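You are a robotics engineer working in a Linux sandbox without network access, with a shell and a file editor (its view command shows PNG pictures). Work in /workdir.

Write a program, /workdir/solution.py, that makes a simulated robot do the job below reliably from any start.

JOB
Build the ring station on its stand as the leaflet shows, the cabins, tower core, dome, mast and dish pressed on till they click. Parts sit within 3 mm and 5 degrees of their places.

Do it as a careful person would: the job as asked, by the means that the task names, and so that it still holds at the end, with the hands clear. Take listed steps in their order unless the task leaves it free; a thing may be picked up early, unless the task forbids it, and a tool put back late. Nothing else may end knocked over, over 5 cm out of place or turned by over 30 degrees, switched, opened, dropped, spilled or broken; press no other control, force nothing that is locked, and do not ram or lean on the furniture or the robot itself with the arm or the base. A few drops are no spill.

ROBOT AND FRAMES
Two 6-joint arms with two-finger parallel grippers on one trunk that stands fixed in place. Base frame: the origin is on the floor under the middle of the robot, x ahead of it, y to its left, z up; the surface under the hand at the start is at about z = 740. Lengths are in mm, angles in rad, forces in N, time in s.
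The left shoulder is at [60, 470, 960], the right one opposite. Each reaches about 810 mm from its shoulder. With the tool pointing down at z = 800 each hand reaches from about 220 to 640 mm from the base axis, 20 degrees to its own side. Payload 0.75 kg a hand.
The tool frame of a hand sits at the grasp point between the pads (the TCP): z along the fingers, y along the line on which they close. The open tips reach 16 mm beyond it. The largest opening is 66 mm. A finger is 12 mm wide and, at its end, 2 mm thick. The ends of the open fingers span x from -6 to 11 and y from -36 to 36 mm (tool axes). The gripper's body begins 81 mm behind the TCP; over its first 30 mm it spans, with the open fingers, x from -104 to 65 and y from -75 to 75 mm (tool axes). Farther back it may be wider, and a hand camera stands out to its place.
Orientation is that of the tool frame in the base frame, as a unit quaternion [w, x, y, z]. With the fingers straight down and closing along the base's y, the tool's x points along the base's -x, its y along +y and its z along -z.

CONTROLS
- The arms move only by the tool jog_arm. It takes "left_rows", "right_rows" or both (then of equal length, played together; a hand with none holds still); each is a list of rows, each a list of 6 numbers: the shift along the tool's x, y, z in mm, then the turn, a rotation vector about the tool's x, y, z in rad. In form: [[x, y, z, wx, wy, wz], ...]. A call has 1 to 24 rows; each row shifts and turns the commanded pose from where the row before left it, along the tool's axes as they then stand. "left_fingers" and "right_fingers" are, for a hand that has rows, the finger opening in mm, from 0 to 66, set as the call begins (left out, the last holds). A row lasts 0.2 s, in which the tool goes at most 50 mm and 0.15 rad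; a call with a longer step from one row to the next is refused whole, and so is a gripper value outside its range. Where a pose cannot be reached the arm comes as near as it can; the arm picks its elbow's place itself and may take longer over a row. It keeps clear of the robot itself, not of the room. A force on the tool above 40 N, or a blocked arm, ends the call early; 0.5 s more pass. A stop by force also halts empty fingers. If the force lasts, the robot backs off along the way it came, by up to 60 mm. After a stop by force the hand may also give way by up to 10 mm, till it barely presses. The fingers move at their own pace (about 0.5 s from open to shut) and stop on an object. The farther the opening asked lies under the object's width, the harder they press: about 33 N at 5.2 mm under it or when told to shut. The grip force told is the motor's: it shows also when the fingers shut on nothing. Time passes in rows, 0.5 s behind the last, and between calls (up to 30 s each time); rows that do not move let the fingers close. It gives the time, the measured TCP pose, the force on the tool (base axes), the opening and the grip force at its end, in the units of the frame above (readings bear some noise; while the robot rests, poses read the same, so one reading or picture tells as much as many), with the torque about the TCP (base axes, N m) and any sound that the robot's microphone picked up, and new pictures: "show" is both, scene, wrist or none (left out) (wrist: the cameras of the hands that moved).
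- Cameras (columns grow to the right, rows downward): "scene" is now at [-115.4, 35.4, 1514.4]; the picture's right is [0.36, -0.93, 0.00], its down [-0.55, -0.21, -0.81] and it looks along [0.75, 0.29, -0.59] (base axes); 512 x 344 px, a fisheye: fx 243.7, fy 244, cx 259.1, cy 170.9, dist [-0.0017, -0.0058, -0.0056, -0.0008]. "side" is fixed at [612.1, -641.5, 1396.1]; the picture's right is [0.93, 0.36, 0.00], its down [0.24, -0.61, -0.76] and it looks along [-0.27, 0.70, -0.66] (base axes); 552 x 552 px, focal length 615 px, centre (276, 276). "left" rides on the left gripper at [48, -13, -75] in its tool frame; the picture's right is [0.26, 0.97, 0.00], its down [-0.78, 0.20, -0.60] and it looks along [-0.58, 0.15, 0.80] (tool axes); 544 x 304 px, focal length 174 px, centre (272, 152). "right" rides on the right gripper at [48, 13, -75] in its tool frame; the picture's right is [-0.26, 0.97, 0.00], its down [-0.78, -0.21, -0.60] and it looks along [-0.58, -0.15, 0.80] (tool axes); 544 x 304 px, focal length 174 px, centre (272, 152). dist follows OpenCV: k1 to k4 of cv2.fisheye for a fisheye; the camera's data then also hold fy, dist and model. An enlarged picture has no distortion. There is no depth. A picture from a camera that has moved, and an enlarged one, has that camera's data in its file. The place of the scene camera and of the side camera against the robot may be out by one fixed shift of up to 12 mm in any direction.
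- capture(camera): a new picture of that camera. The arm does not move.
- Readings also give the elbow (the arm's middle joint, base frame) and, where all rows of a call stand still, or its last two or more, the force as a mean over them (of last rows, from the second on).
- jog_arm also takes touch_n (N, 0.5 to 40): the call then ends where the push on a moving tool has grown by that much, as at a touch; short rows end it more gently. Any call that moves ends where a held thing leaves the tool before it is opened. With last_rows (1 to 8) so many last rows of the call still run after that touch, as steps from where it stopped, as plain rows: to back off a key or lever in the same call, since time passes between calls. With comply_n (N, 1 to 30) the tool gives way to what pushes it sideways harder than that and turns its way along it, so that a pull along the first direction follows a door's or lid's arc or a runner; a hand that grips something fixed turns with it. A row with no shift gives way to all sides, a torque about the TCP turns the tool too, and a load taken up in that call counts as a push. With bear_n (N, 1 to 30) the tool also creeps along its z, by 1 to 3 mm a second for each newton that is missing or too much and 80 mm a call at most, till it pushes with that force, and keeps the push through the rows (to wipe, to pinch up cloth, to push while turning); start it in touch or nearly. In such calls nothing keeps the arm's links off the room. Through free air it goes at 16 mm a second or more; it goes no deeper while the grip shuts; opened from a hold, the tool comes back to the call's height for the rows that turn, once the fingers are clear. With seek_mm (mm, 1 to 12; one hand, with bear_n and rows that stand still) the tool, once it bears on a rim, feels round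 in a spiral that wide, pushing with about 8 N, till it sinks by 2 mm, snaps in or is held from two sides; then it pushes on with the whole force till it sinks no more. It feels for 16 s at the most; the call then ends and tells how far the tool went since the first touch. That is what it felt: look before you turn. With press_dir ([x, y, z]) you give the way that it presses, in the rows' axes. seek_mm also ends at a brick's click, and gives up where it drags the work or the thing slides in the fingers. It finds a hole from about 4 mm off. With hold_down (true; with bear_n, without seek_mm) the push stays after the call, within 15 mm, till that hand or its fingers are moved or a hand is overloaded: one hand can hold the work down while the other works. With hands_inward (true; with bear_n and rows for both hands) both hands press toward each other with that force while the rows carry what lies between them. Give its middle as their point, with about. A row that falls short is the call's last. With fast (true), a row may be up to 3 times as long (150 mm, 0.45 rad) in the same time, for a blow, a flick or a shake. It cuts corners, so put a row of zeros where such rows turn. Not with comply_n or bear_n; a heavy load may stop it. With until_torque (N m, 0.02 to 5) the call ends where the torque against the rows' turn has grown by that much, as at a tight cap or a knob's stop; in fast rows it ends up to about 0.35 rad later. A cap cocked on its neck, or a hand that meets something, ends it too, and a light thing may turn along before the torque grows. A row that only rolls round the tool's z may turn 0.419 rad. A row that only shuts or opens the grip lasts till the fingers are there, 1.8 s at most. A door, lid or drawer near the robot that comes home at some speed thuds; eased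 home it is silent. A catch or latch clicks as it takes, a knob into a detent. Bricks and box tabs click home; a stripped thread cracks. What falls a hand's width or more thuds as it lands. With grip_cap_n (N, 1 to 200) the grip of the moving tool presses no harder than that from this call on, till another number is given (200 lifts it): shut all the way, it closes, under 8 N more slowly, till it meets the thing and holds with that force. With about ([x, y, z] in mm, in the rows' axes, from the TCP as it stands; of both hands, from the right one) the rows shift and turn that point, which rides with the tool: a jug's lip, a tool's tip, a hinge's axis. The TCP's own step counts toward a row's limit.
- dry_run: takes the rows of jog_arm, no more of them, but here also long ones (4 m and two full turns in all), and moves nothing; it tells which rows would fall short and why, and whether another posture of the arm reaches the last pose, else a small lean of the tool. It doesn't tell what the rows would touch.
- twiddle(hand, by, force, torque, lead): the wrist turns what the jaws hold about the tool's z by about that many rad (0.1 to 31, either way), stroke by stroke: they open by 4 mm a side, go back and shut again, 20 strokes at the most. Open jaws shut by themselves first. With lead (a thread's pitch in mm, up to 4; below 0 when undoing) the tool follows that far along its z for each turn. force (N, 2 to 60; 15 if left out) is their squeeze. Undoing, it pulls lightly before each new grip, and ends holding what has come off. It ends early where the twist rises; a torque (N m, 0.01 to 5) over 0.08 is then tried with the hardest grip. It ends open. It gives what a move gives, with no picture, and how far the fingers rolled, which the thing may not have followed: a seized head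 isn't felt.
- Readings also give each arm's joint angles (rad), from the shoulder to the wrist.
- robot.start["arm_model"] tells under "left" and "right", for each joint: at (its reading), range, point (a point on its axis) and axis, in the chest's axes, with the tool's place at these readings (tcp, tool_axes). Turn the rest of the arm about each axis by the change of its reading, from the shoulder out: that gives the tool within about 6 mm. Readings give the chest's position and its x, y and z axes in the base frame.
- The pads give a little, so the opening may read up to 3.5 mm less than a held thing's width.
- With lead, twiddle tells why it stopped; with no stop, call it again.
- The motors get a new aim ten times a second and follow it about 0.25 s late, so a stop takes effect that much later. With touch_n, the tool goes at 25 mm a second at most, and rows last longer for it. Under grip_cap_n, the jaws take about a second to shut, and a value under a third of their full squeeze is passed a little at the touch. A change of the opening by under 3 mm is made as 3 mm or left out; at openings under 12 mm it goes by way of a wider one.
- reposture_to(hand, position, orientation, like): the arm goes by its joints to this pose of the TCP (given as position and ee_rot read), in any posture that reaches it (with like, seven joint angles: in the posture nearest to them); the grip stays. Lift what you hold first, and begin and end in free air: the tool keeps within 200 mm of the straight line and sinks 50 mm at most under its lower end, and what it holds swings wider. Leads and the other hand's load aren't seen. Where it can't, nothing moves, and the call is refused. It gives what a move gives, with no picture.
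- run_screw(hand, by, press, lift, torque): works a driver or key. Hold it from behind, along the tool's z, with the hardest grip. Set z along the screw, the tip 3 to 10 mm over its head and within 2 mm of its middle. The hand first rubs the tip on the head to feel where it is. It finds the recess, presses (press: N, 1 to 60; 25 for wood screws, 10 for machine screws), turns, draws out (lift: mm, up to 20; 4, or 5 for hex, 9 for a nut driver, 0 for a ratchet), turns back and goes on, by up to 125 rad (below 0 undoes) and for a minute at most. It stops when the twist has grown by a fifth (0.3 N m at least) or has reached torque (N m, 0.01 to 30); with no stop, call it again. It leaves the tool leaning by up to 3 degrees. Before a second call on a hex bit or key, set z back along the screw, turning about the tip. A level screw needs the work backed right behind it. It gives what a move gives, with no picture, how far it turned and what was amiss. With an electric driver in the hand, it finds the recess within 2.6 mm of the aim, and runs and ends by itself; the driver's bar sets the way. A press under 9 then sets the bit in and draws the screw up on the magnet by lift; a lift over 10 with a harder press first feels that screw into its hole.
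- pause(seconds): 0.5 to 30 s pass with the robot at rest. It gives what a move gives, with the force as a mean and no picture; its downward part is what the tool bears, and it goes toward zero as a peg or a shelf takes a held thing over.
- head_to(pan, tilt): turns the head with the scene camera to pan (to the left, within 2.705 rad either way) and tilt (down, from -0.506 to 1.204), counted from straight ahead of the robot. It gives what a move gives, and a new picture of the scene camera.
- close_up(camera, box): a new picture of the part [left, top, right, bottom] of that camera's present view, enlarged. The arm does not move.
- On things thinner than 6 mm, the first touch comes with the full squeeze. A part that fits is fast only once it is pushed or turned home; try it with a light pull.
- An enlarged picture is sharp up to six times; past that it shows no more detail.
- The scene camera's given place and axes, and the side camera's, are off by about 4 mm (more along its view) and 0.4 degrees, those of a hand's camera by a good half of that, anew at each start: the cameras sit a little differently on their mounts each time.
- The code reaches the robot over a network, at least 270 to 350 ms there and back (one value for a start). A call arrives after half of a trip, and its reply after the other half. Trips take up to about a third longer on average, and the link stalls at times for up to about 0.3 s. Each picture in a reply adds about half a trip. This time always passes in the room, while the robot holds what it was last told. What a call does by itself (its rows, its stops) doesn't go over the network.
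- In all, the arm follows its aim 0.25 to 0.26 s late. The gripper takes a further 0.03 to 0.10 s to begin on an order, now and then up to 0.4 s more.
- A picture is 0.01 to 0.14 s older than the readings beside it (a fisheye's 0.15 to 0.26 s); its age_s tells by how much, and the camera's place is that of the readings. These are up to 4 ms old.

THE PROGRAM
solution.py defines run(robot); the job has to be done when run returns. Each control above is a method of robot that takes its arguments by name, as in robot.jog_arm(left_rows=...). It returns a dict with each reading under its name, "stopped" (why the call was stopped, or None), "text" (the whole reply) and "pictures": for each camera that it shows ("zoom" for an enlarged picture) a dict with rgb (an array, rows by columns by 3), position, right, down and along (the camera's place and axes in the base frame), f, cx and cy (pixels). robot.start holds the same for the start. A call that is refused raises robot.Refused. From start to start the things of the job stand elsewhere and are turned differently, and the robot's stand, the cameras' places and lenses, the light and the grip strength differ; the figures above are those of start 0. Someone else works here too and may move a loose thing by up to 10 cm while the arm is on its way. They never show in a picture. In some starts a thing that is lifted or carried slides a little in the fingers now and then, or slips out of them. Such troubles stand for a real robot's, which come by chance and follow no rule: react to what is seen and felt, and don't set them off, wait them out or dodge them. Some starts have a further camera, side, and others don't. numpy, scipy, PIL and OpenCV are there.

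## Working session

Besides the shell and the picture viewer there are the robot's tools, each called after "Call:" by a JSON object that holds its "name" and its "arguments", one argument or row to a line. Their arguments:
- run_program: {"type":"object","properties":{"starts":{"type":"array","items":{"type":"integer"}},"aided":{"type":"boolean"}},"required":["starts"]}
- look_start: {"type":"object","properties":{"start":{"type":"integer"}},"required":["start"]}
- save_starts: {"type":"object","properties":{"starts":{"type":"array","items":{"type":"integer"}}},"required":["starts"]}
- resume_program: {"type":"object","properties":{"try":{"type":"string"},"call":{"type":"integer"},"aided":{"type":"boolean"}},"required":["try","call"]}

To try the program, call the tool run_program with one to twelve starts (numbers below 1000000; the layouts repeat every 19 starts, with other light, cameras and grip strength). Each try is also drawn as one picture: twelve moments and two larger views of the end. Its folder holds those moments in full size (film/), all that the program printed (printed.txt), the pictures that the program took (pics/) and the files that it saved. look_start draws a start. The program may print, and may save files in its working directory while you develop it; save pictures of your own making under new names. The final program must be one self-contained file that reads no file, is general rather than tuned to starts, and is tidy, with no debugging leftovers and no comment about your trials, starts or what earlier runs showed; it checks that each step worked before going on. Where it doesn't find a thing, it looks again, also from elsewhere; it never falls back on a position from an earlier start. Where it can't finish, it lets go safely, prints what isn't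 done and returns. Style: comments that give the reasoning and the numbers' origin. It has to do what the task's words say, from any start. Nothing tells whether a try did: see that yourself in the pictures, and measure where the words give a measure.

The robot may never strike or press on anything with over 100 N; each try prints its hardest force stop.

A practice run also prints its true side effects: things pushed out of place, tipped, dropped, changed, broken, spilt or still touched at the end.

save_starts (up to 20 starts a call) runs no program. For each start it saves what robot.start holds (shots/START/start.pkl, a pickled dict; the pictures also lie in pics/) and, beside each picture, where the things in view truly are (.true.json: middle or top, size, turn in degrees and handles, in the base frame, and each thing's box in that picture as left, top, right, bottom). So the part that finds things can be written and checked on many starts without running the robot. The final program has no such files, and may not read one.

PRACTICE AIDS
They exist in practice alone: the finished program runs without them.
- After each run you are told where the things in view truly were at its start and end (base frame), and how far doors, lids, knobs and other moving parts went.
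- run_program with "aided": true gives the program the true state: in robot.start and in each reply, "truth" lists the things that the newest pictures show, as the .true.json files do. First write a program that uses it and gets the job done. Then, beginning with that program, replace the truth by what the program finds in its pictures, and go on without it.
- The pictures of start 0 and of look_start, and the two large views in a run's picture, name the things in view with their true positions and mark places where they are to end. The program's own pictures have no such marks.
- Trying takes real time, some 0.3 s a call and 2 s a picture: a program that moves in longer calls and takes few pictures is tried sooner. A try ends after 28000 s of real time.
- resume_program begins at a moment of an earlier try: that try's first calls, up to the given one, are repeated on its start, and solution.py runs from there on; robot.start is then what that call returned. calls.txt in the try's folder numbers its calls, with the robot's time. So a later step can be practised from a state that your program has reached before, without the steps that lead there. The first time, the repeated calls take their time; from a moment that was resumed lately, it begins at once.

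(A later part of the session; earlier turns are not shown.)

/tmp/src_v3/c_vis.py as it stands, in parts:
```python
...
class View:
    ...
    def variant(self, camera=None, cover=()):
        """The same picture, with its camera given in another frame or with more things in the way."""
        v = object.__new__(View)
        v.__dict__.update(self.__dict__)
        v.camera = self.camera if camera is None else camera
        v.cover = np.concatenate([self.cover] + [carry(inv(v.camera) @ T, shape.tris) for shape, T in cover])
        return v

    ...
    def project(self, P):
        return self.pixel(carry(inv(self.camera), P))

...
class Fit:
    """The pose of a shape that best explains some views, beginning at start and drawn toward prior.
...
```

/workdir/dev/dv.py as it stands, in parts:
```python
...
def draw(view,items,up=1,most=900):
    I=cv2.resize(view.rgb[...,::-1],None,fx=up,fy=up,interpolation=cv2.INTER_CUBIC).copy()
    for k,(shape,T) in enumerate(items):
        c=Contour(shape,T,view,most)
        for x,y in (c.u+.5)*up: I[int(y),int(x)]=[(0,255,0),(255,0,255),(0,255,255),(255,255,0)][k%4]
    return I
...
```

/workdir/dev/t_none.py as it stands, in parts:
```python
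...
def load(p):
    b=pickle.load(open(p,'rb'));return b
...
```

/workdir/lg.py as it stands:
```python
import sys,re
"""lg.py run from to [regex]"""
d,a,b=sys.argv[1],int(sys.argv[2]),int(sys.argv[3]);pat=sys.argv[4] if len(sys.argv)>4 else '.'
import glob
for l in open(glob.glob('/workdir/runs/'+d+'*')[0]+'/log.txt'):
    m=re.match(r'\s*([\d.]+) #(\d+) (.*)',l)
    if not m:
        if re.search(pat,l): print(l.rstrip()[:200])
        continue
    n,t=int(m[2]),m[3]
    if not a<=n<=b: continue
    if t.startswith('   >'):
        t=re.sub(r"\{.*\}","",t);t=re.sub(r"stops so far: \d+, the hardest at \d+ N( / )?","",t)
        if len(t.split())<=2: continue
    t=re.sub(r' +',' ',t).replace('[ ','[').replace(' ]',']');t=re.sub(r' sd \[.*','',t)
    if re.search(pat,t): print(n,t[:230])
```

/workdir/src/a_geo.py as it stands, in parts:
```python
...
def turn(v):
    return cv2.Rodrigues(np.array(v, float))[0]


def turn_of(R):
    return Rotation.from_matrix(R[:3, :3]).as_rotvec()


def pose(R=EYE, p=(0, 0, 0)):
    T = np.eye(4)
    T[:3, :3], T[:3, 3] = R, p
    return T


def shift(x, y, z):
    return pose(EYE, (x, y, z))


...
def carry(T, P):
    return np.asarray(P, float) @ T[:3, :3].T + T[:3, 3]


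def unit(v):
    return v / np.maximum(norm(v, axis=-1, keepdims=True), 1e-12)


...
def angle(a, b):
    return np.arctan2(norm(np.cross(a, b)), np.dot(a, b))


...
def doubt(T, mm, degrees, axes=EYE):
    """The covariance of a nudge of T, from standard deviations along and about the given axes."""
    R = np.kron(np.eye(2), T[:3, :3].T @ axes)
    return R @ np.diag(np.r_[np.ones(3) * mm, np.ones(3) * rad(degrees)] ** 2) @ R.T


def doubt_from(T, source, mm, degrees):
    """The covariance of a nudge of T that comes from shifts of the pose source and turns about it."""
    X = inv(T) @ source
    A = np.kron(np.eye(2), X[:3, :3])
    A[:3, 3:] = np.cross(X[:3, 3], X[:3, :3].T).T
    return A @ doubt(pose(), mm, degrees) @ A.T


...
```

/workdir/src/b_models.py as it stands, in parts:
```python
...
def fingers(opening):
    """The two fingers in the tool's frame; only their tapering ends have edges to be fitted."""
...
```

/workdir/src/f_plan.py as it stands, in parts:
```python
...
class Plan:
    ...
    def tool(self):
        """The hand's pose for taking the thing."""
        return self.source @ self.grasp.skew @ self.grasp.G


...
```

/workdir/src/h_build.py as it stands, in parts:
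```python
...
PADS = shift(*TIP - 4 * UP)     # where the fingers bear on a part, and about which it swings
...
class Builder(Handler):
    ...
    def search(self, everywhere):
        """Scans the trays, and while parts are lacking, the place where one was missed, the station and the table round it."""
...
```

```bash
cd /workdir/dev; cat > t_tilt.py <<'EOF'
from dv import *
from h_build import *
import glob
for f in sys.argv[1:]:
    v,items=pickle.load(open(f,'rb'))
    v.cover=v.cover.astype(float)
    shape,T=items[0]
    for deg in (1,3,6):
        fit=Fit(shape,[v],T,doubt(T,(3,3,3),(deg,deg,2)))
        print(f[-20:],'station',deg,'%.2f'%fit.match,fit.count,'%.1f'%fit.score,np.degrees(turn_of(fit.T@inv(T))),fit.T[:3,3]-T[:3,3],'tilt',np.degrees(angle(fit.T[:3,2],UP)).round(1))
    if len(items)>1:
        shape,T=items[1]
        w=v.variant();w.cover=np.zeros((0,3,3));w=w.variant(cover=[(fingers(16.5),v.tool)])
        for deg in (1,3,6,10):
            fit=Fit(shape,[w],T,doubt_from(T,v.tool@PADS,(2,2,2),deg))
            print(f[-20:],'held',deg,'%.2f'%fit.match,fit.count,'%.1f'%fit.score,np.degrees(turn_of(fit.T@inv(T))),'tool',np.degrees(v.tool[:3,:3].T@turn_of(fit.T@inv(T))),'tilt',np.degrees(angle(fit.T[:3,2],UP)).round(1))
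EOF
python3 t_tilt.py ../runs/040_start29/dbg/0144_station.pkl ../runs/040_start29/dbg/0150_station.pkl; cat ../src/g_job.py; python3 ../lg.py 039_start29 0 125 'calib|offset'
```

```text
dbg/0144_station.pkl station 1 0.72 286 313.8 [ 0.01 -0.09  0.04] [ 0.07 -0.04 -0.04] tilt 0.3
dbg/0144_station.pkl station 3 0.72 286 314.1 [ 0.01 -0.09  0.04] [ 0.08 -0.04 -0.05] tilt 0.3
dbg/0144_station.pkl station 6 0.72 286 314.0 [ 0.01 -0.09  0.04] [ 0.08 -0.04 -0.06] tilt 0.3
dbg/0144_station.pkl held 1 0.91 306 386.7 [ 0.09  0.57 -0.04] tool [-0.5   0.04 -0.29] tilt 3.5
dbg/0144_station.pkl held 3 0.89 298 380.4 [ 0.46  1.83 -0.02] tool [-1.57 -0.03 -1.04] tilt 4.8
dbg/0144_station.pkl held 6 0.89 296 382.3 [ 0.5   2.05 -0.01] tool [-1.75 -0.02 -1.18] tilt 5.0
dbg/0144_station.pkl held 10 0.90 296 382.5 [ 0.57  2.03 -0.03] tool [-1.76 -0.09 -1.16] tilt 5.0
dbg/0150_station.pkl station 1 0.74 220 314.9 [-0.06 -0.15  0.03] [ 0.13 -0.09 -0.15] tilt 0.8
dbg/0150_station.pkl station 3 0.76 217 322.8 [-0.05 -0.14  0.04] [ 0.16 -0.1  -0.18] tilt 0.8
dbg/0150_station.pkl station 6 0.75 217 322.9 [-0.06 -0.14  0.04] [ 0.16 -0.1  -0.18] tilt 0.8
dbg/0150_station.pkl held 1 0.89 281 375.3 [-0.02  0.28  0.03] tool [-0.21  0.08 -0.18] tilt 0.3
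dbg/0150_station.pkl held 3 0.89 283 377.8 [0.08 0.68 0.04] tool [-0.54  0.07 -0.42] tilt 0.2
dbg/0150_station.pkl held 6 0.88 282 377.0 [0.18 1.51 0.07] tool [-1.21  0.15 -0.91] tilt 1.0
dbg/0150_station.pkl held 10 0.88 282 376.2 [0.2  1.53 0.07] tool [-1.23  0.13 -0.92] tilt 1.0
from f_plan import *

# ---------------------------------------------------------------------------------------------
# Moving about, and calibrating the arms
# ---------------------------------------------------------------------------------------------

PARKED = {'left': shift(200, 520, 1100) @ DOWN, 'right': shift(200, -560, 1100) @ DOWN}     # out of the head's view
# Ways (mm ahead and up) to shift a stop on a route when the leaflet, a panel or the robot's plate is too near.
DETOURS = [(0, 0), (0, 25), (-25, 0), (25, 0), (0, 50), (-50, 10), (50, 10), (0, 90), (-80, 40), (50, 90), (0, 150), (-120, 80)]
# The expected size of the six joints' offsets (rad) and of the hand's own shift (mm).
OFFSET_SIZE = np.r_[rad([1.5, 1, 1, 3, 2.5, 2.5]), 1.5, 1.5, 2.5]


def say(*words, **more):    #DEBUG
    pass    #DEBUG


class Workplace:
    """The two arms and the scene. One arm works at a time, while the other is parked."""

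    def __init__(self, robot):
        self.robot, self.scene = robot, Scene(robot)
        self.arms = [Arm(robot, 'left'), Arm(robot, 'right')]
        self.sightings, self.stand_poses, self.head_shift = [], [], np.zeros(2)

    def skyline(self):
        """The height that clears the station, wherever it may have been moved to."""
        return TABLE + self.scene.station.ends[..., 2].max() + 15

    def lowest(self, arm, T):
        P = np.r_[CORNERS, [TIP + (0, y, 0) for y in (-arm.opening / 2, arm.opening / 2)]]
        if arm.held:
            P = np.r_[P, carry(arm.held.P, arm.held.kind.skin[::10])]
        return carry(T, P)[:, 2].min()

    def room(self, arm, q, space):
        """The room round a hand and what it holds."""
        T = arm.tool(q)
        gaps = [arm.plate_gap(T, q), space.gap(T, 0, 66, False)]
        return min(gaps + [space.part_gap(arm.held.kind, T @ arm.held.P)] if arm.held else gaps)

    def raised(self, arm, q, height, ahead=0):
        """The joint angles q with the hand's lowest point brought to that height; the wrist stays as it is if it can't follow."""
        T = arm.tool(q)
        high = arm.joints_for(arm.within_reach(shift(ahead, 0, height - self.lowest(arm, T)) @ T))
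        if high[4] < LOW[4] or np.abs(high - q)[3:].max() > 1.2:
            high[3:] = q[3:]
        return np.clip(high, LOW, HIGH)

    def route(self, arm, goal):
        """Stops on the way to goal: just over the skyline, so that a part that slips doesn't fall far, and round what is higher."""
        space = Space(self.scene)
        heights = [max(self.skyline(), self.lowest(arm, arm.tool(q))) for q in (arm.q, goal)]
        ends = [self.raised(arm, q, height) for q, height in zip((arm.q, goal), heights)]
        step = apart(*map(arm.tool, ends))
        count = int(max(norm(step[:3]) / 40, np.abs(ends[1] - ends[0]).max() / .3)) + 2
        stops = []
        for k, (q, height) in enumerate(zip(np.linspace(*ends, count), np.linspace(*heights, count))):
            options = []
            for ahead, up in DETOURS if 0 < k < count - 1 else DETOURS[:2]:
                stop = self.raised(arm, q, height + up, ahead)
                options.append((min(self.room(arm, stop, space), 18), stop))
                if options[-1][0] == 18:
                    break
            stops.append(max(options, key=lambda o: o[0])[1])
        return stops

    def travel(self, arm, T, opening=None):
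        for other in self.arms:
            if other is not arm and T is not PARKED[arm.name]:
                self.park(other)
        goal, arm.parked = np.clip(arm.joints_for(arm.within_reach(T)), LOW, HIGH), False
        direct = self.scene.stand is None or not differ(arm.tool(), T, 60, 17)
        arm.follow([goal] if direct else self.route(arm, goal) + [goal], 25 if arm.held else 40, opening)
        arm.command(arm.aim)        # a long run of jogs leaves the command some mm off

    def park(self, arm):
        if not arm.parked:
            self.travel(arm, PARKED[arm.name])
            arm.parked = True

    def withdraw(self, arm):
        """Takes a held part out of the head's view of the stand, but keeps it over a tray in case it slips."""
        spots = [np.array([x, -270 * arm.side]) for x in (380, 440, 500)]
        poses = []
        for spot in spots:
            yaw = arm.side * np.arctan2(*(spot - arm.shoulder[:2])[::-1])
            T = arm.tool(np.r_[yaw, arm.q[1:]])
            poses.append(shift(*spot - T[:2, 3], self.skyline() + 5 - self.lowest(arm, T)) @ T)
        self.travel(arm, min(poses, key=arm.strain))

    def clear_view(self):
        for arm in self.arms:
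            self.withdraw(arm) if arm.held else self.park(arm)

    def lookouts(self, arm, point, near, far, count):
        """Easy poses, clear of everything, from which the hand's camera looks at a point from near to far mm away."""
        dice, space, tools = np.random.default_rng(1), Space(self.scene), []
        sight = arm.eye[:3, :3] @ unit(np.array([0, -.33, 1]))        # above the fingers in the picture
        for _ in range(2500):
            R = turn(np.r_[dice.uniform(-.8, .8, 2), 0]) @ (about_z(dice.uniform(-PI, PI)) @ DOWN)[:3, :3]
            T = pose(R, point - R @ (arm.eye[:3, 3] + sight * dice.uniform(near, far)))
            if (R @ sight)[2] < -.55 and arm.strain(T) < 2:
                if self.lowest(arm, T) > self.skyline() + 30 and space.gap(T, 0, 66, False) > 30:
                    tools.append(T)
                    if len(tools) == count:
                        break
        return tools

    def scan(self, arm, point):
        """Searches the table round a point from straight above, where the hand's camera sees more than the head's."""
        def camera(T):
            return (T @ arm.eye)[:3, 3]
        tools = self.lookouts(arm, point, 380, 480, 60)
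        if tools:
            self.travel(arm, min(tools, key=lambda T: angle(camera(T) - point, UP) + .05 * arm.strain(T)), 66)
            tiles = [arm.picture((u, v, u + 190, v + 106)) for u in (92, 262) for v in (0, 90)]       # all that is above the fingers
            view = mosaic(tiles, camera(arm.tool())[2] - TABLE)
            self.scene.find_parts(view)
            say('scan', len(self.scene.loose), [(t.kind.name[:4], round(float(t.merit), 2)) for t in self.scene.loose], show=(view, [(t.kind.shape, t.T) for t in self.scene.loose + self.scene.trays]))    #DEBUG

    def look_around(self, point, points, count):
        """About so many pictures that take in the points, by the hands that can get there, from sides well apart."""
        near = max(200, self.skyline() + 80 - point[2])
        choices = [(arm, tools) for arm in self.arms for tools in [self.lookouts(arm, point, near, near + 60, 30)] if tools]
        views, sides = [], [UP]
        for arm, tools in choices:
            ways = [(T @ arm.eye)[:3, 3] - point for T in tools]
            for _ in range(min(count // len(choices), len(tools))):
                k = np.argmax([min(angle(way, side) for side in sides) - .2 * arm.strain(T) for T, way in zip(tools, ways)])
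                sides.append(ways[k])
                self.travel(arm, tools[k], 66)
                views.append(arm.look(points, 1.1))
        return views

    def search_around(self, point):
        """Searches a place from several sides for parts that have fallen there, however they lie."""
        scene, point = self.scene, np.r_[point[:2], TABLE + 35]
        views = self.look_around(point, ball(point, 115), 4) if scene.lacks() else []
        say('before', keep=(views, scene, point))    #DEBUG
        for kind in (k for k in KINDS.values() if len(views) > 1 and scene.missing(k)):
            scene.find_fallen(views, kind, point)
        say('fallen', [(t.kind.name, round(float(t.merit), 2), t.centre, round(np.degrees(angle(t.T[:3, 2], UP)))) for t in scene.loose if t.fallen], scene.lacks())    #DEBUG

    def viewpoints(self, arm, count):
        """Poses from which to look at the stand, chosen one by one to tell most about the joints' offsets."""
        stand, gains = self.scene.stand.T, []
        tools = self.lookouts(arm, stand[:3, 3] + 45 * UP, 190, 330, 120)
        for T in tools:
            q, S = arm.joints_for(T), inv(T) @ stand
            moved = [inv(arm.tool(q + d[:6]) @ shift(*d[6:9])) @ stand @ shift(*d[9:11], 0) @ about_z(d[11]) for d in np.eye(12) * 1e-4]
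            J = np.array([apart(S, M) for M in moved]).T * 1e4
            far = norm(S[:3, 3]) / 200
            gains.append(J.T @ inv(doubt_from(stand, T, .4, .2) + doubt(stand, .3 * far ** 2, .15 * far)) @ J)
        known, chosen = np.diag(np.r_[OFFSET_SIZE, 8, 8, .02] ** -2), []
        for _ in range(min(count, len(tools))):
            k = max(set(range(len(tools))) - set(chosen), key=lambda k: np.linalg.slogdet(known + gains[k])[1])
            known = known + gains[k]
            chosen.append(k)
        route, q = [], arm.q
        while chosen:
            k = min(chosen, key=lambda k: np.abs(arm.joints_for(tools[k]) - q).max())
            chosen.remove(k)
            route.append(tools[k])
            q = arm.joints_for(tools[k])
        return route

    def solve_offsets(self):
        """Least squares over all sightings: each arm's offsets, the head camera's slip, and the stand's poses."""
        def stands(x):
            return [shift(*x[18:20] + d[:2], 0) @ T @ about_z(d[2]) for T, d in zip(self.stand_poses, x[20:].reshape(-1, 3))]

        def misfit(x):
            for arm, part in zip(self.arms, x[:18].reshape(2, 9)):
                arm.offset, arm.reach = part[:6], part[6:]
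            poses = stands(x)
            return np.concatenate([x / size] + [weight @ apart(S, inv(arm.tool(q)) @ poses[k]) for arm, q, S, weight, k in self.sightings])
        size = np.r_[OFFSET_SIZE, OFFSET_SIZE, 10, 10, np.tile([1.5, 1.5, .01], len(self.stand_poses))]
        x = least_squares(misfit, np.zeros(len(size)), x_scale=size, loss='soft_l1', f_scale=2).x
        misfit(x)
        self.scene.correct_slip(np.r_[x[18:20] - self.head_shift, 0])
        self.head_shift = x[18:20]
        self.scene.move_stand(stands(x)[-1])

    def calibrate(self, arm):
        """Looks at the stand from several sides. If it was moved meanwhile, the views count for nothing."""
        scene, first = self.scene, len(self.sightings)
        scene.move_stand(scene.stand_seen())
        self.stand_poses.append(shift(*-self.head_shift, 0) @ scene.stand.T)
        try:
            for T in self.viewpoints(arm, 7):
                self.travel(arm, T, 66)
                if arm.eye is arm.eye_read:
                    arm.find_eye()
                rough = len(self.sightings) - first < 2
                view = arm.look(scene.stand.points(), 1.7 if rough else 1.2)
                cov = doubt_from(scene.stand.T, view.tool, *((8, 3) if rough else (3, 1.5))) + doubt(scene.stand.T, 3, 1)
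                fit = locate(scene.station, view, scene.stand.T, cov, 55 if rough else 25, rad([-8, -4, 0, 4, 8] if rough else [-3, 0, 3]))
                fit = Fit(scene.station, [view], fit.T, cov)
                say('calibrate', arm.name, 'match %.2f' % fit.match, apart(scene.stand.T, fit.T) * (1, 1, 1, 57, 57, 57))    #DEBUG
                if fit.match > .55:
                    weight = np.linalg.cholesky(inv(4 * fit.cov + doubt_from(fit.T, view.tool, .4, .2))).T
                    self.sightings.append((arm, view.q, inv(view.tool) @ fit.T, weight, len(self.stand_poses) - 1))
                    self.solve_offsets()
            self.park(arm)
            moved = apart(shift(*self.head_shift, 0) @ self.stand_poses[-1], scene.stand_seen())
            say('stand moved', moved, np.degrees(arm.offset), arm.reach, scene.slip, arm.eye[:3, 3] - arm.eye_read[:3, 3])    #DEBUG
            arm.calibrated = norm(moved[:2]) < 4 and len(self.sightings) - first >= 4
        finally:
            if not arm.calibrated:
                del self.sightings[first:]
                self.solve_offsets()
        if not arm.calibrated:
            raise Trouble(f'the {arm.name} arm is not calibrated')
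16 calibrate left match 0.74 [2.1 -10.19 -0.05 -0.02 -0.03 -1.45]
19 calibrate left match 0.72 [1.06 -1.48 2.17 -0.05 -0.44 0.12]
22 calibrate left match 0.72 [0.83 0.58 -0.92 0.1 0.1 0.04]
26 calibrate left match 0.74 [-0.24 -0.41 0.39 -0.17 0.04 -0.05]
29 calibrate left match 0.76 [-0.13 0.07 0.19 0.02 -0.08 -0.09]
32 calibrate left match 0.65 [1.02 -0.24 0.05 0.12 -0.57 0.03]
35 calibrate left match 0.71 [-0.63 -0.16 -0.31 -0.06 0.22 -0.16]
44 calibrate right match 0.69 [-7.55 3.46 1.71 -2.27 -1.66 3.15]
47 calibrate right match 0.69 [2.16 -0.91 -0.52 -0. -0.59 -0.13]
50 calibrate right match 0.75 [0.59 -0.05 -0.64 -0.61 -0.1 -0.02]
53 calibrate right match 0.72 [1.22 1.37 1.5 0.71 -0.4 -0.29]
56 calibrate right match 0.70 [-0.24 -0.47 -0.45 -0.08 -0.14 0.1]
59 calibrate right match 0.71 [0.47 -0.22 -0.07 0.06 -0.49 0.22]
62 calibrate right match 0.72 [0.25 0.16 0.25 -0. -0.28 -0.15]
```

```bash
cd /workdir/dev; cat > t_tilt2.py <<'EOF'
from dv import *
from h_build import *
import glob
v,items=pickle.load(open(sys.argv[1],'rb'))
shape,T=items[1]
w=v.variant();w.cover=np.zeros((0,3,3));w=w.variant(cover=[(fingers(16.5),v.tool)])
pads=carry(v.tool@PADS,np.zeros(3))
ax=unit(np.cross(v.tool[:3,1],UP))
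ims=[]
for a in (-9,-6,-3,0,3,6):
    U=shift(*pads)@pose(turn(rad(a)*ax))@shift(*-pads)@T
    fit=Fit(shape,[w],U,doubt_from(U,v.tool@PADS,(2,2,2),(.1,3,.1)))
    print(a,'%.2f'%fit.match,fit.count,'%.1f'%fit.score,inv(v.tool)[:3,:3]@(carry(fit.T@inv(U),pads)-pads),np.degrees(turn_of(fit.T@inv(T))))
    if a in(-6,0,6):
        I=draw(w,[(shape,fit.T)],3);uv=w.project(carry(fit.T,shape.ends.reshape(-1,3)))*3
        lo=np.maximum(uv.min(0)-20,0).astype(int);hi=(uv.max(0)+20).astype(int)
        cv2.imwrite('/tmp/r%d.png'%a,I[lo[1]:hi[1],lo[0]:hi[0]])
print(ax,w.f,w.rgb.shape)
EOF
python3 t_tilt2.py ../runs/040_start29/dbg/0150_station.pkl; cd ..; python3 mont.py /tmp/m.png 3 600 /tmp/r-6.png /tmp/r0.png /tmp/r6.png
```

```text
-9 0.86 257 370.2 [-0.32 -0.26  0.35] [-2.75 -8.59  0.02]
-6 0.90 261 382.5 [-0.22 -0.17  0.25] [-1.79 -5.74  0.02]
-3 0.83 277 367.4 [-0.18 -0.01  0.23] [-0.99 -2.82  0.01]
0 0.91 281 381.5 [-0.01  0.   -0.01] [-0.07  0.02  0.01]
3 0.88 282 375.3 [ 0.11  0.04 -0.18] [0.85 2.88 0.04]
6 0.88 283 369.3 [ 0.2   0.06 -0.34] [1.82 5.73 0.12]
[ 0.22  0.98 -0.  ] 237.1 (304, 544, 3)
```

View /tmp/m.png

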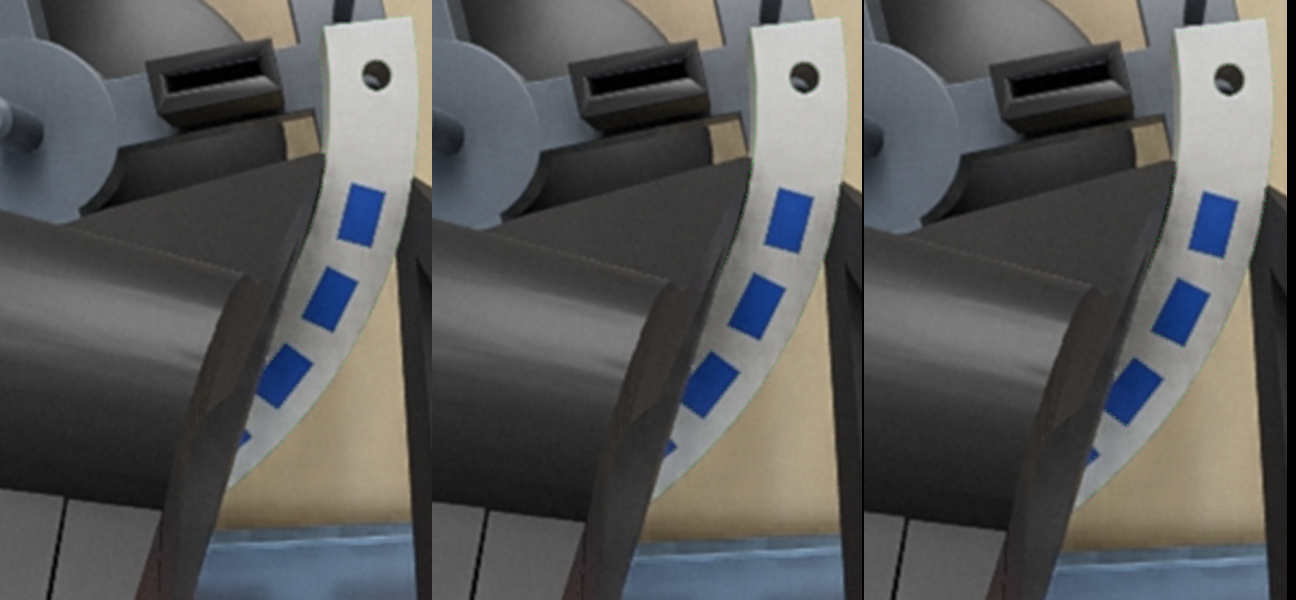

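```bash
cd /workdir; python3 - <<'EOF'
import glob,re,collections
import numpy as np
out=collections.defaultdict(list)
for f in sorted(glob.glob('runs/03[0-9]*/log.txt')):
    kind=None;acc=np.zeros(6)
    for l in open(f):
        m=re.search(r'pick (\w+) (\w+) cost \S+ lean (\d+) width (\S+)',l)
        if m: kind=m[2];lean=m[3];acc=np.zeros(6);w=m[4]
        m=re.search(r'held match (\S+) n (\d+) \[(.*?)\]',l)
        if m: acc+=np.array(m[3].split(),float);n=m[2]
        m=re.search(r'lined up .* true \[(.*?)\] t (\d+)',l)
        if m: out[kind].append((int(m[2]),f[5:16],lean,n,np.round(acc[3:],1).tolist()))
for k,v in out.items():
    print(k,collections.Counter(x[0] for x in v))
    for x in sorted(v,reverse=True)[:6]: print('   ',x)
EOF
grep -n "def doubt" -A14 src/a_geo.py
```

```text
segment Counter({1: 10, 2: 5, 0: 3, 3: 1})
    (3, '037_start24', '14', '434', [-0.1, 0.6, 0.3])
    (2, '037_start25', '36', '390', [1.7, 0.3, 0.2])
    (2, '037_start25', '21', '348', [-0.5, 0.4, 0.3])
    (2, '037_start22', '7', '450', [-1.6, 0.2, -0.7])
    (2, '037_start22', '7', '442', [1.2, -0.4, -0.1])
    (2, '037_start22', '15', '411', [1.0, 0.8, -1.2])
cabin Counter({0: 5, 1: 4, 2: 4, 4: 2, 7: 2, 3: 1})
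    (7, '037_start22', '27', '500', [-1.2, -6.5, -0.7])
    (7, '037_start22', '27', '500', [-1.4, -6.4, -0.8])
    (4, '037_start24', '21', '500', [0.4, -3.1, 0.0])
    (4, '037_start22', '7', '500', [-2.5, -0.2, -0.7])
    (3, '037_start22', '35', '500', [-1.9, -1.2, -1.5])
    (2, '037_start26', '28', '486', [0.1, -1.0, 0.1])
deck Counter({1: 4, 0: 1})
    (1, '037_start26', '14', '408', [-0.2, -0.2, -0.5])
    (1, '037_start24', '14', '395', [0.4, -0.8, -0.3])
    (1, '037_start22', '6', '482', [0.2, 0.2, -0.3])
    (1, '034_start0/', '14', '383', [0.3, -0.1, -0.2])
    (0, '037_start25', '14', '435', [-0.2, -0.3, 0.0])
dome Counter({1: 3, 169: 1, 170: 1, 178: 1, 177: 1, 176: 1, 3: 1, 0: 1})
    (178, '034_start0/', '13', '236', [2.5, -5.3, 0.1])
    (177, '034_start0/', '13', '235', [2.4, -5.3, 0.3])
    (176, '034_start0/', '13', '229', [2.3, -5.2, 0.1])
    (170, '034_start0/', '14', '242', [3.3, -2.2, 1.3])
    (169, '034_start0/', '14', '242', [3.3, -2.1, 1.2])
    (3, '037_start25', '26', '233', [0.2, 45.1, -0.0])
core Counter({0: 3, 1: 1})
    (1, '037_start26', '27', '307', [0.2, -0.1, -0.1])
    (0, '037_start25', '14', '162', [0.0, 0.2, 0.0])
    (0, '037_start24', '28', '297', [0.6, -0.2, 1.6])
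    (0, '037_start22', '28', '306', [0.1, -0.1, 0.1])
mast Counter({2: 4, 1: 3})
    (2, '037_start26', '16', '261', [0.1, -1.0, 0.1])
    (2, '037_start26', '16', '259', [0.1, -1.0, 0.3])
    (2, '037_start26', '16', '252', [0.1, -1.1, 0.3])
    (2, '037_start26', '16', '247', [0.1, -1.3, 0.2])
    (1, '037_start25', '49', '263', [0.2, 1.0, 0.7])
    (1, '037_start24', '35', '287', [-0.1, 0.8, 0.3])
dish Counter({0: 3, 1: 1})
    (1, '037_start26', '22', '439', [-0.1, -0.1, -0.0])
    (0, '037_start25', '14', '425', [0.6, -0.5, 0.0])
    (0, '037_start24', '21', '420', [-0.1, 0.0, -0.1])
    (0, '037_start22', '14', '429', [-0.2, -0.5, -0.0])
panel Counter({0: 7, 1: 2})
    (1, '037_start26', '48', '477', [-0.1, 0.5, -0.1])
    (1, '037_start25', '8', '278', [0.2, -0.0, 0.1])
    (0, '037_start26', '21', '270', [-0.1, -0.0, -0.0])
    (0, '037_start25', '14', '239', [0.2, 0.1, 0.2])
    (0, '037_start25', '14', '238', [0.2, -0.2, 0.1])
    (0, '037_start24', '7', '297', [-0.0, 0.2, 0.0])
85:def doubt(T, mm, degrees, axes=EYE):
86-    """The covariance of a nudge of T, from standard deviations along and about the given axes."""
87-    R = np.kron(np.eye(2), T[:3, :3].T @ axes)
88-    return R @ np.diag(np.r_[np.ones(3) * mm, np.ones(3) * rad(degrees)] ** 2) @ R.T
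89-
90-
91:def doubt_from(T, source, mm, degrees):
92-    """The covariance of a nudge of T that comes from shifts of the pose source and turns about it."""
93-    X = inv(T) @ source
94-    A = np.kron(np.eye(2), X[:3, :3])
95-    A[:3, 3:] = np.cross(X[:3, 3], X[:3, :3].T).T
96-    return A @ doubt(pose(), mm, degrees) @ A.T
97-
98-
99-# ---------------------------------------------------------------------------------------------
100-# Solids
101-# ---------------------------------------------------------------------------------------------
102-
103-class Shape:
104-    """A solid as its edges and its triangles.
105-
```

```bash
cd /workdir; for r in 037_start22 037_start24; do python3 lg.py $r 0 2000 'pick|held|lined up|TROUBLE|placed' | grep -A9 -E "pick \w+ cabin" | cut -c1-130 | head -60; done
```

```text
311 pick left cabin cost 0.6 lean 7 width 19.7 skew [0. 0. 0.] [488.78 163.97 749.03] 
320 held match 0.77 n 480 [-0.18 -0.5 -0.01 1.51 -0.25 0.22] true [1.4 -1.7 0.3] t 0
323 held match 0.73 n 500 [-0.2 1.39 0.37 -4.11 -0.06 -0.93] true [0.4 -0.3 -1.2] t 0
329 held match 0.73 n 500 [0.02 -0. -0.04 0.07 0.06 -0.03] true [0.1 -0.5 0.2] t 4
330 lined up [-0.16 -0.03 -0.22 -0.21 -0. -0.17] true [0.3 -0.9 -0.2] t 4
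340 placed cabin clicked match 0.76 n 395 [0.51 -0.67 1.7 -1.16 -0.24 0.11] true [0.5 0.7 -0.6] t 0
344 pick left cabin cost 1.6 lean 35 width 19.7 skew [0. 0. 0.] [358.49 162.37 750.52] 
353 held match 0.82 n 485 [0.16 -0.3 0.03 0.5 0. 0.14] true [2. -0.6 -0.7] t 0
356 held match 0.80 n 500 [-0.61 1.05 0.06 -2.44 -1.57 -1.78] true [-0.2 -0.2 -1.4] t 1
363 held match 0.88 n 500 [-0.02 0. 0.19 0.02 0.41 0.12] true [-0.4 -0.5 -1.] t 3
367 lined up [-0.04 -0.2 0.01 -0.22 -0.15 0.1] true [-0.4 -1.2 -0.6] t 3
379 placed cabin clicked match 0.79 n 390 [1.34 -0.02 1.54 0.27 -3.98 0.3] true [-0.3 -0.6 -0.6] t 0
383 pick left cabin cost 1.8 lean 27 width 41.5 skew [0. 0. 0.] [425.33 160.37 749.23] 
391 held match 0.84 n 500 [-2.09 0.45 -0.04 -1.16 -6.64 -0.59] true [0.7 -1.2 -0.2] t 1
394 held match 0.85 n 500 [0.12 0.15 0.08 -0.4 0.43 -0.25] true [-1.7 -1.6 0.3] t 7
401 held match 0.85 n 500 [0.03 -0.09 -0.15 0.11 -0.2 0.05] true [-1.6 -0.9 -0.4] t 8
405 held match 0.84 n 500 [0.04 -0.11 -0.19 0.21 -0.13 0.11] true [-1.4 -0.6 -0.7] t 7
409 lined up [-0.24 0.15 0.52 -0.25 0.19 0.08] true [-1.8 -0.5 -0.2] t 7
420 held match 0.84 n 500 [-0.08 0.12 0.26 -0.21 0.1 -0.09] true [-1.2 -0.4 -0.4] t 8
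421 lined up [-0.11 0.13 0.07 -0.17 0.23 -0.14] true [-0.8 -0.4 0.1] t 7
435 placed cabin match 0.68 n 454 [-0.15 0.23 1.01 0.3 0.87 -0.01] true [0.3 0.3 0.4] t 0
453 placed cabin clicked match 0.87 n 500 [0.27 -0.23 0.57 -0.16 -1.39 -0.21] true [-0.1 0.4 -0.6] t 0
459 pick left cabin cost 7.6 lean 21 width 19.7 skew [0. 0. 0.] [295.16 162.04 749.5] relay
470 held match 0.83 n 483 [0.1 -0.25 0.13 0.72 0.37 -0.12] true [2.5 -0.1 -0.] t 0
473 held match 0.82 n 500 [-0.01 0.39 0.06 -1.2 0.02 -0.37] true [2.7 -0.4 -0.3] t 0
486 pick left cabin cost 2.3 lean 21 width 41.5 skew [0. 0. 0.] [469.05 202.35 749.49] 
496 held match 0.93 n 500 [0.34 -0.11 0.45 -0.05 -1.45 -0.05] true [1.2 -1.2 0.2] t 0
499 held match 0.85 n 500 [-0.06 -0.12 -0.17 0.06 -0.3 0.14] true [1.1 0.2 -1.2] t 1
506 held match 0.88 n 500 [0.15 -0.06 -0.06 0.09 0.27 -0.05] true [1.6 -0.1 -0.7] t 1
510 lined up [-0.52 0.27 -0.02 -0.17 0.29 0.27] true [0.7 0.2 -0.8] t 0
519 placed cabin clicked match 0.86 n 448 [-1.08 -0.49 0.73 0.14 1.65 0.86] true [0.5 1.4 -0.6] t 0
525 pick right core cost 4.1 lean 28 width 28 skew [0. 0. 0.] [368.89 -178.53 752.69] 
535 held match 0.75 n 307 [-0.31 -0.05 -0.46 -0.08 -0.16 0.13] true [0.3 -0.3 0.3] t 90
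539 held match 0.82 n 307 [0.02 -0.06 -0.17 0.21 -0.01 -0.05] true [0.1 -0.2 -0.5] t 0
546 held match 0.77 n 306 [0. 0.01 0.12 -0.03 0.06 -0.01] true [0.6 0.8 0.2] t 0
346 pick right cabin cost 0.5 lean 15 width 19.7 skew [0. 0. 0.] [421.93 -8.4 749.62] 
358 held match 0.62 n 484 [-1.02 -0.01 0.43 -0.19 -1.85 0.57] true [-0.5 -2.2 -1.1] t 0
361 held match 0.69 n 489 [0.47 -0.16 -0.03 0.49 1.64 -0.59] true [0.3 -1. -0.3] t 1
368 held match 0.74 n 489 [-0.07 -0.09 0.12 0.12 0.12 -0.07] true [-0.8 -0.7 -0.5] t 1
372 held match 0.70 n 489 [0.01 0.01 -0.08 0.09 -0.19 0.04] true [-0.7 -1.1 -0.3] t 1
375 lined up [0.11 -0.03 0.4 0.3 -0.05 -0.18] true [-0.2 -0.8 -0.4] t 1
385 placed cabin clicked match 0.83 n 500 [0.49 -0.34 0.77 0.17 -0.9 -0.18] true [-0.1 -0.3 -0.6] t 0
389 pick right cabin cost 1.3 lean 7 width 41.5 skew [0. 0. 0.] [324.3 13.09 748.96] 
400 held match 0.83 n 500 [-0.27 -0.22 0.22 0.44 -0.45 0.06] true [-0.1 -1.4 0.3] t 0
403 held match 0.86 n 500 [0.17 0.15 -0.25 0.02 0.26 -0.05] true [-0. -0.6 -0.3] t 1
409 held match 0.84 n 500 [-0.16 -0.04 0.06 0.03 -0.33 0.] true [0.7 0.3 -0.4] t 0
413 lined up [-1.47 -0.8 -0.97 -0.82 0.74 0.04] true [-0.1 0.1 -0.6] t 0
423 placed cabin clicked match 0.72 n 494 [-0.2 -0.32 -0.06 -0.73 -0.36 -0.04] true [0.5 -0.1 -0.6] t 0
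427 pick right cabin cost 1.9 lean 35 width 19.7 skew [0. 0. 0.] [484.56 8.91 750.83] 
439 held match 0.81 n 486 [-0.13 0. 0.26 -0.01 -0.08 0.41] true [-1.1 -1. -0.6] t 0
442 held match 0.81 n 487 [0.03 -0.04 -0.05 0.02 -0.02 -0.06] true [-0.7 -0.6 -1.5] t 0
449 held match 0.83 n 486 [-0.03 -0. 0.06 0.16 -0.03 -0.06] true [-0.7 -1.4 -1.2] t 1
453 lined up [1.35 -0.15 1.59 -0.2 -0.59 -0.61] true [-1.2 -0.5 -1.] t 1
463 placed cabin clicked match 0.87 n 365 [0.13 -0.06 1.49 -0.35 -0.5 0.04] true [-1.2 0.1 -0.6] t 0
471 pick left cabin cost 8.0 lean 28 width 41.5 skew [0. 0. 0.] [534.8 30.84 751.35] relay
483 held match 0.90 n 500 [1.68 0.21 0.67 -0.1 -0.06 0.03] true [-4.2 1.2 -1.5] t 0
486 held match 0.90 n 500 [0.02 -0.06 -0.07 0.17 -0.07 0.02] true [-4.1 0.1 -2.6] t 0
502 pick right cabin cost 1.5 lean 21 width 41.5 skew [0. 0. 0.] [407.86 -80.57 744.83] 
513 held match 0.88 n 500 [-0.52 -0.22 0.48 0.33 -2.99 0.09] true [-0.3 -1.2 -0.2] t 0
516 held match 0.87 n 500 [-0.09 -0.07 0.06 0.17 -0.06 0.02] true [0.2 -0. -0.1] t 3
523 held match 0.88 n 500 [-0.04 0.04 0. -0.08 -0.05 -0.07] true [-0.2 -0.3 -0.] t 3
527 lined up [-0.81 0.32 -0.24 0.15 0.42 0.45] true [0.1 -0.6 -0.9] t 4
538 placed cabin clicked match 0.75 n 369 [0.84 0.22 -0.84 0.36 -1.72 -0.59] true [0.1 0.2 -0.6] t 0
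542 pick right core cost 4.6 lean 28 width 28 skew [0. 0. 0.] [507.4 -335.25 755.18] 
556 held match 0.49 n 301 [-0.06 -0.77 1.05 0.43 -0.12 0.76] true [1.1 -0.4 -0.7] t 90
559 held match 0.77 n 298 [0.45 -0.57 0.43 0.13 -0.13 0.87] true [0.3 -0.7 -0.4] t 1
566 held match 0.76 n 297 [0.01 -0.02 0.09 0.03 0.09 -0.02] true [-0.8 -0.7 0.1] t 0
```

```bash
cd /workdir/dev; cat > t_tilt3.py <<'EOF'
from dv import *
from h_build import *
ims=[]
for f,axis,angles,op in ((sys.argv[1],1,(0,6.5),41),(sys.argv[2],0,(0,4),19.3)):
    v,items=pickle.load(open(f,'rb'))
    shape,T=items[1]
    w=v.variant();w.cover=np.zeros((0,3,3));w=w.variant(cover=[(fingers(op),v.tool)])
    pads=carry(v.tool@PADS,np.zeros(3))
    ax=v.tool[:3,1] if axis else unit(np.cross(v.tool[:3,1],UP))
    for a in np.arange(-8,9,2):
        U=shift(*pads)@pose(turn(rad(a)*ax))@shift(*-pads)@T
        fit=Fit(shape,[w],U,doubt_from(U,v.tool@PADS,(2,2,2),.05))
        print(a,'%.2f'%fit.match,fit.count,'%.1f'%fit.score,inv(v.tool)[:3,:3]@(carry(fit.T@inv(U),pads)-pads),np.degrees(turn_of(fit.T@inv(T))))
        if a in (0,6 if axis else 4,-6 if axis else -4):
            I=draw(w,[(shape,fit.T)],4,2500);uv=w.project(carry(fit.T,shape.ends.reshape(-1,3)))*4
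            lo=np.maximum(uv.min(0)-20,0).astype(int);hi=(uv.max(0)+20).astype(int)
            ims.append('/tmp/r%d.png'%len(ims));cv2.imwrite(ims[-1],I[lo[1]:hi[1],lo[0]:hi[0]])
    print(w.f)
EOF
python3 t_tilt3.py ../runs/037_start22/dbg/0401_station.pkl ../runs/037_start22/dbg/0329_station.pkl; cd ..; python3 mont.py /tmp/m.png 3 600 /tmp/r[0-5].png
```

```text
-8 0.67 500 248.2 [-0.29 -0.13 -1.91] [ 7.84 -1.6   0.25]
-6 0.66 500 253.7 [-0.4  -0.08 -1.1 ] [ 5.87 -1.2   0.19]
-4 0.69 500 268.3 [-0.4  -0.02 -0.47] [ 3.91 -0.8   0.12]
-2 0.78 500 308.7 [-0.47  0.07  0.42] [ 1.92 -0.39  0.07]
0 0.84 500 324.9 [ 0.03  0.   -0.04] [ 0.  0. -0.]
2 0.85 500 323.7 [0.27 0.01 0.15] [-1.96  0.4  -0.06]
4 0.79 500 309.5 [0.55 0.01 0.27] [-3.91  0.8  -0.13]
6 0.77 500 294.0 [ 0.9  -0.01  0.28] [-5.87  1.2  -0.19]
8 0.72 500 271.9 [ 1.19 -0.03  0.32] [-7.83  1.6  -0.26]
519.3
-8 0.71 456 245.3 [ 0.35 -1.35 -0.71] [-7.81  1.7  -0.01]
-6 0.74 464 255.5 [ 0.21 -1.01 -0.43] [-5.86  1.28 -0.02]
-4 0.74 474 266.0 [ 0.16 -0.72 -0.33] [-3.91  0.85 -0.01]
-2 0.67 497 254.8 [-0.89 -0.06  1.1 ] [-1.94  0.42 -0.  ]
0 0.72 500 267.3 [-0.06  0.01  0.08] [-0.  0. -0.]
2 0.61 500 212.9 [0.01 0.27 0.01] [ 1.95 -0.42 -0.01]
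4 0.55 500 196.6 [-0.99  0.78  1.28] [ 3.9  -0.85 -0.01]
6 0.53 500 182.5 [-0.01  0.92  0.26] [ 5.86 -1.28 -0.  ]
8 0.50 500 170.7 [0.01 1.24 0.32] [ 7.81 -1.7   0.  ]
471.2
```

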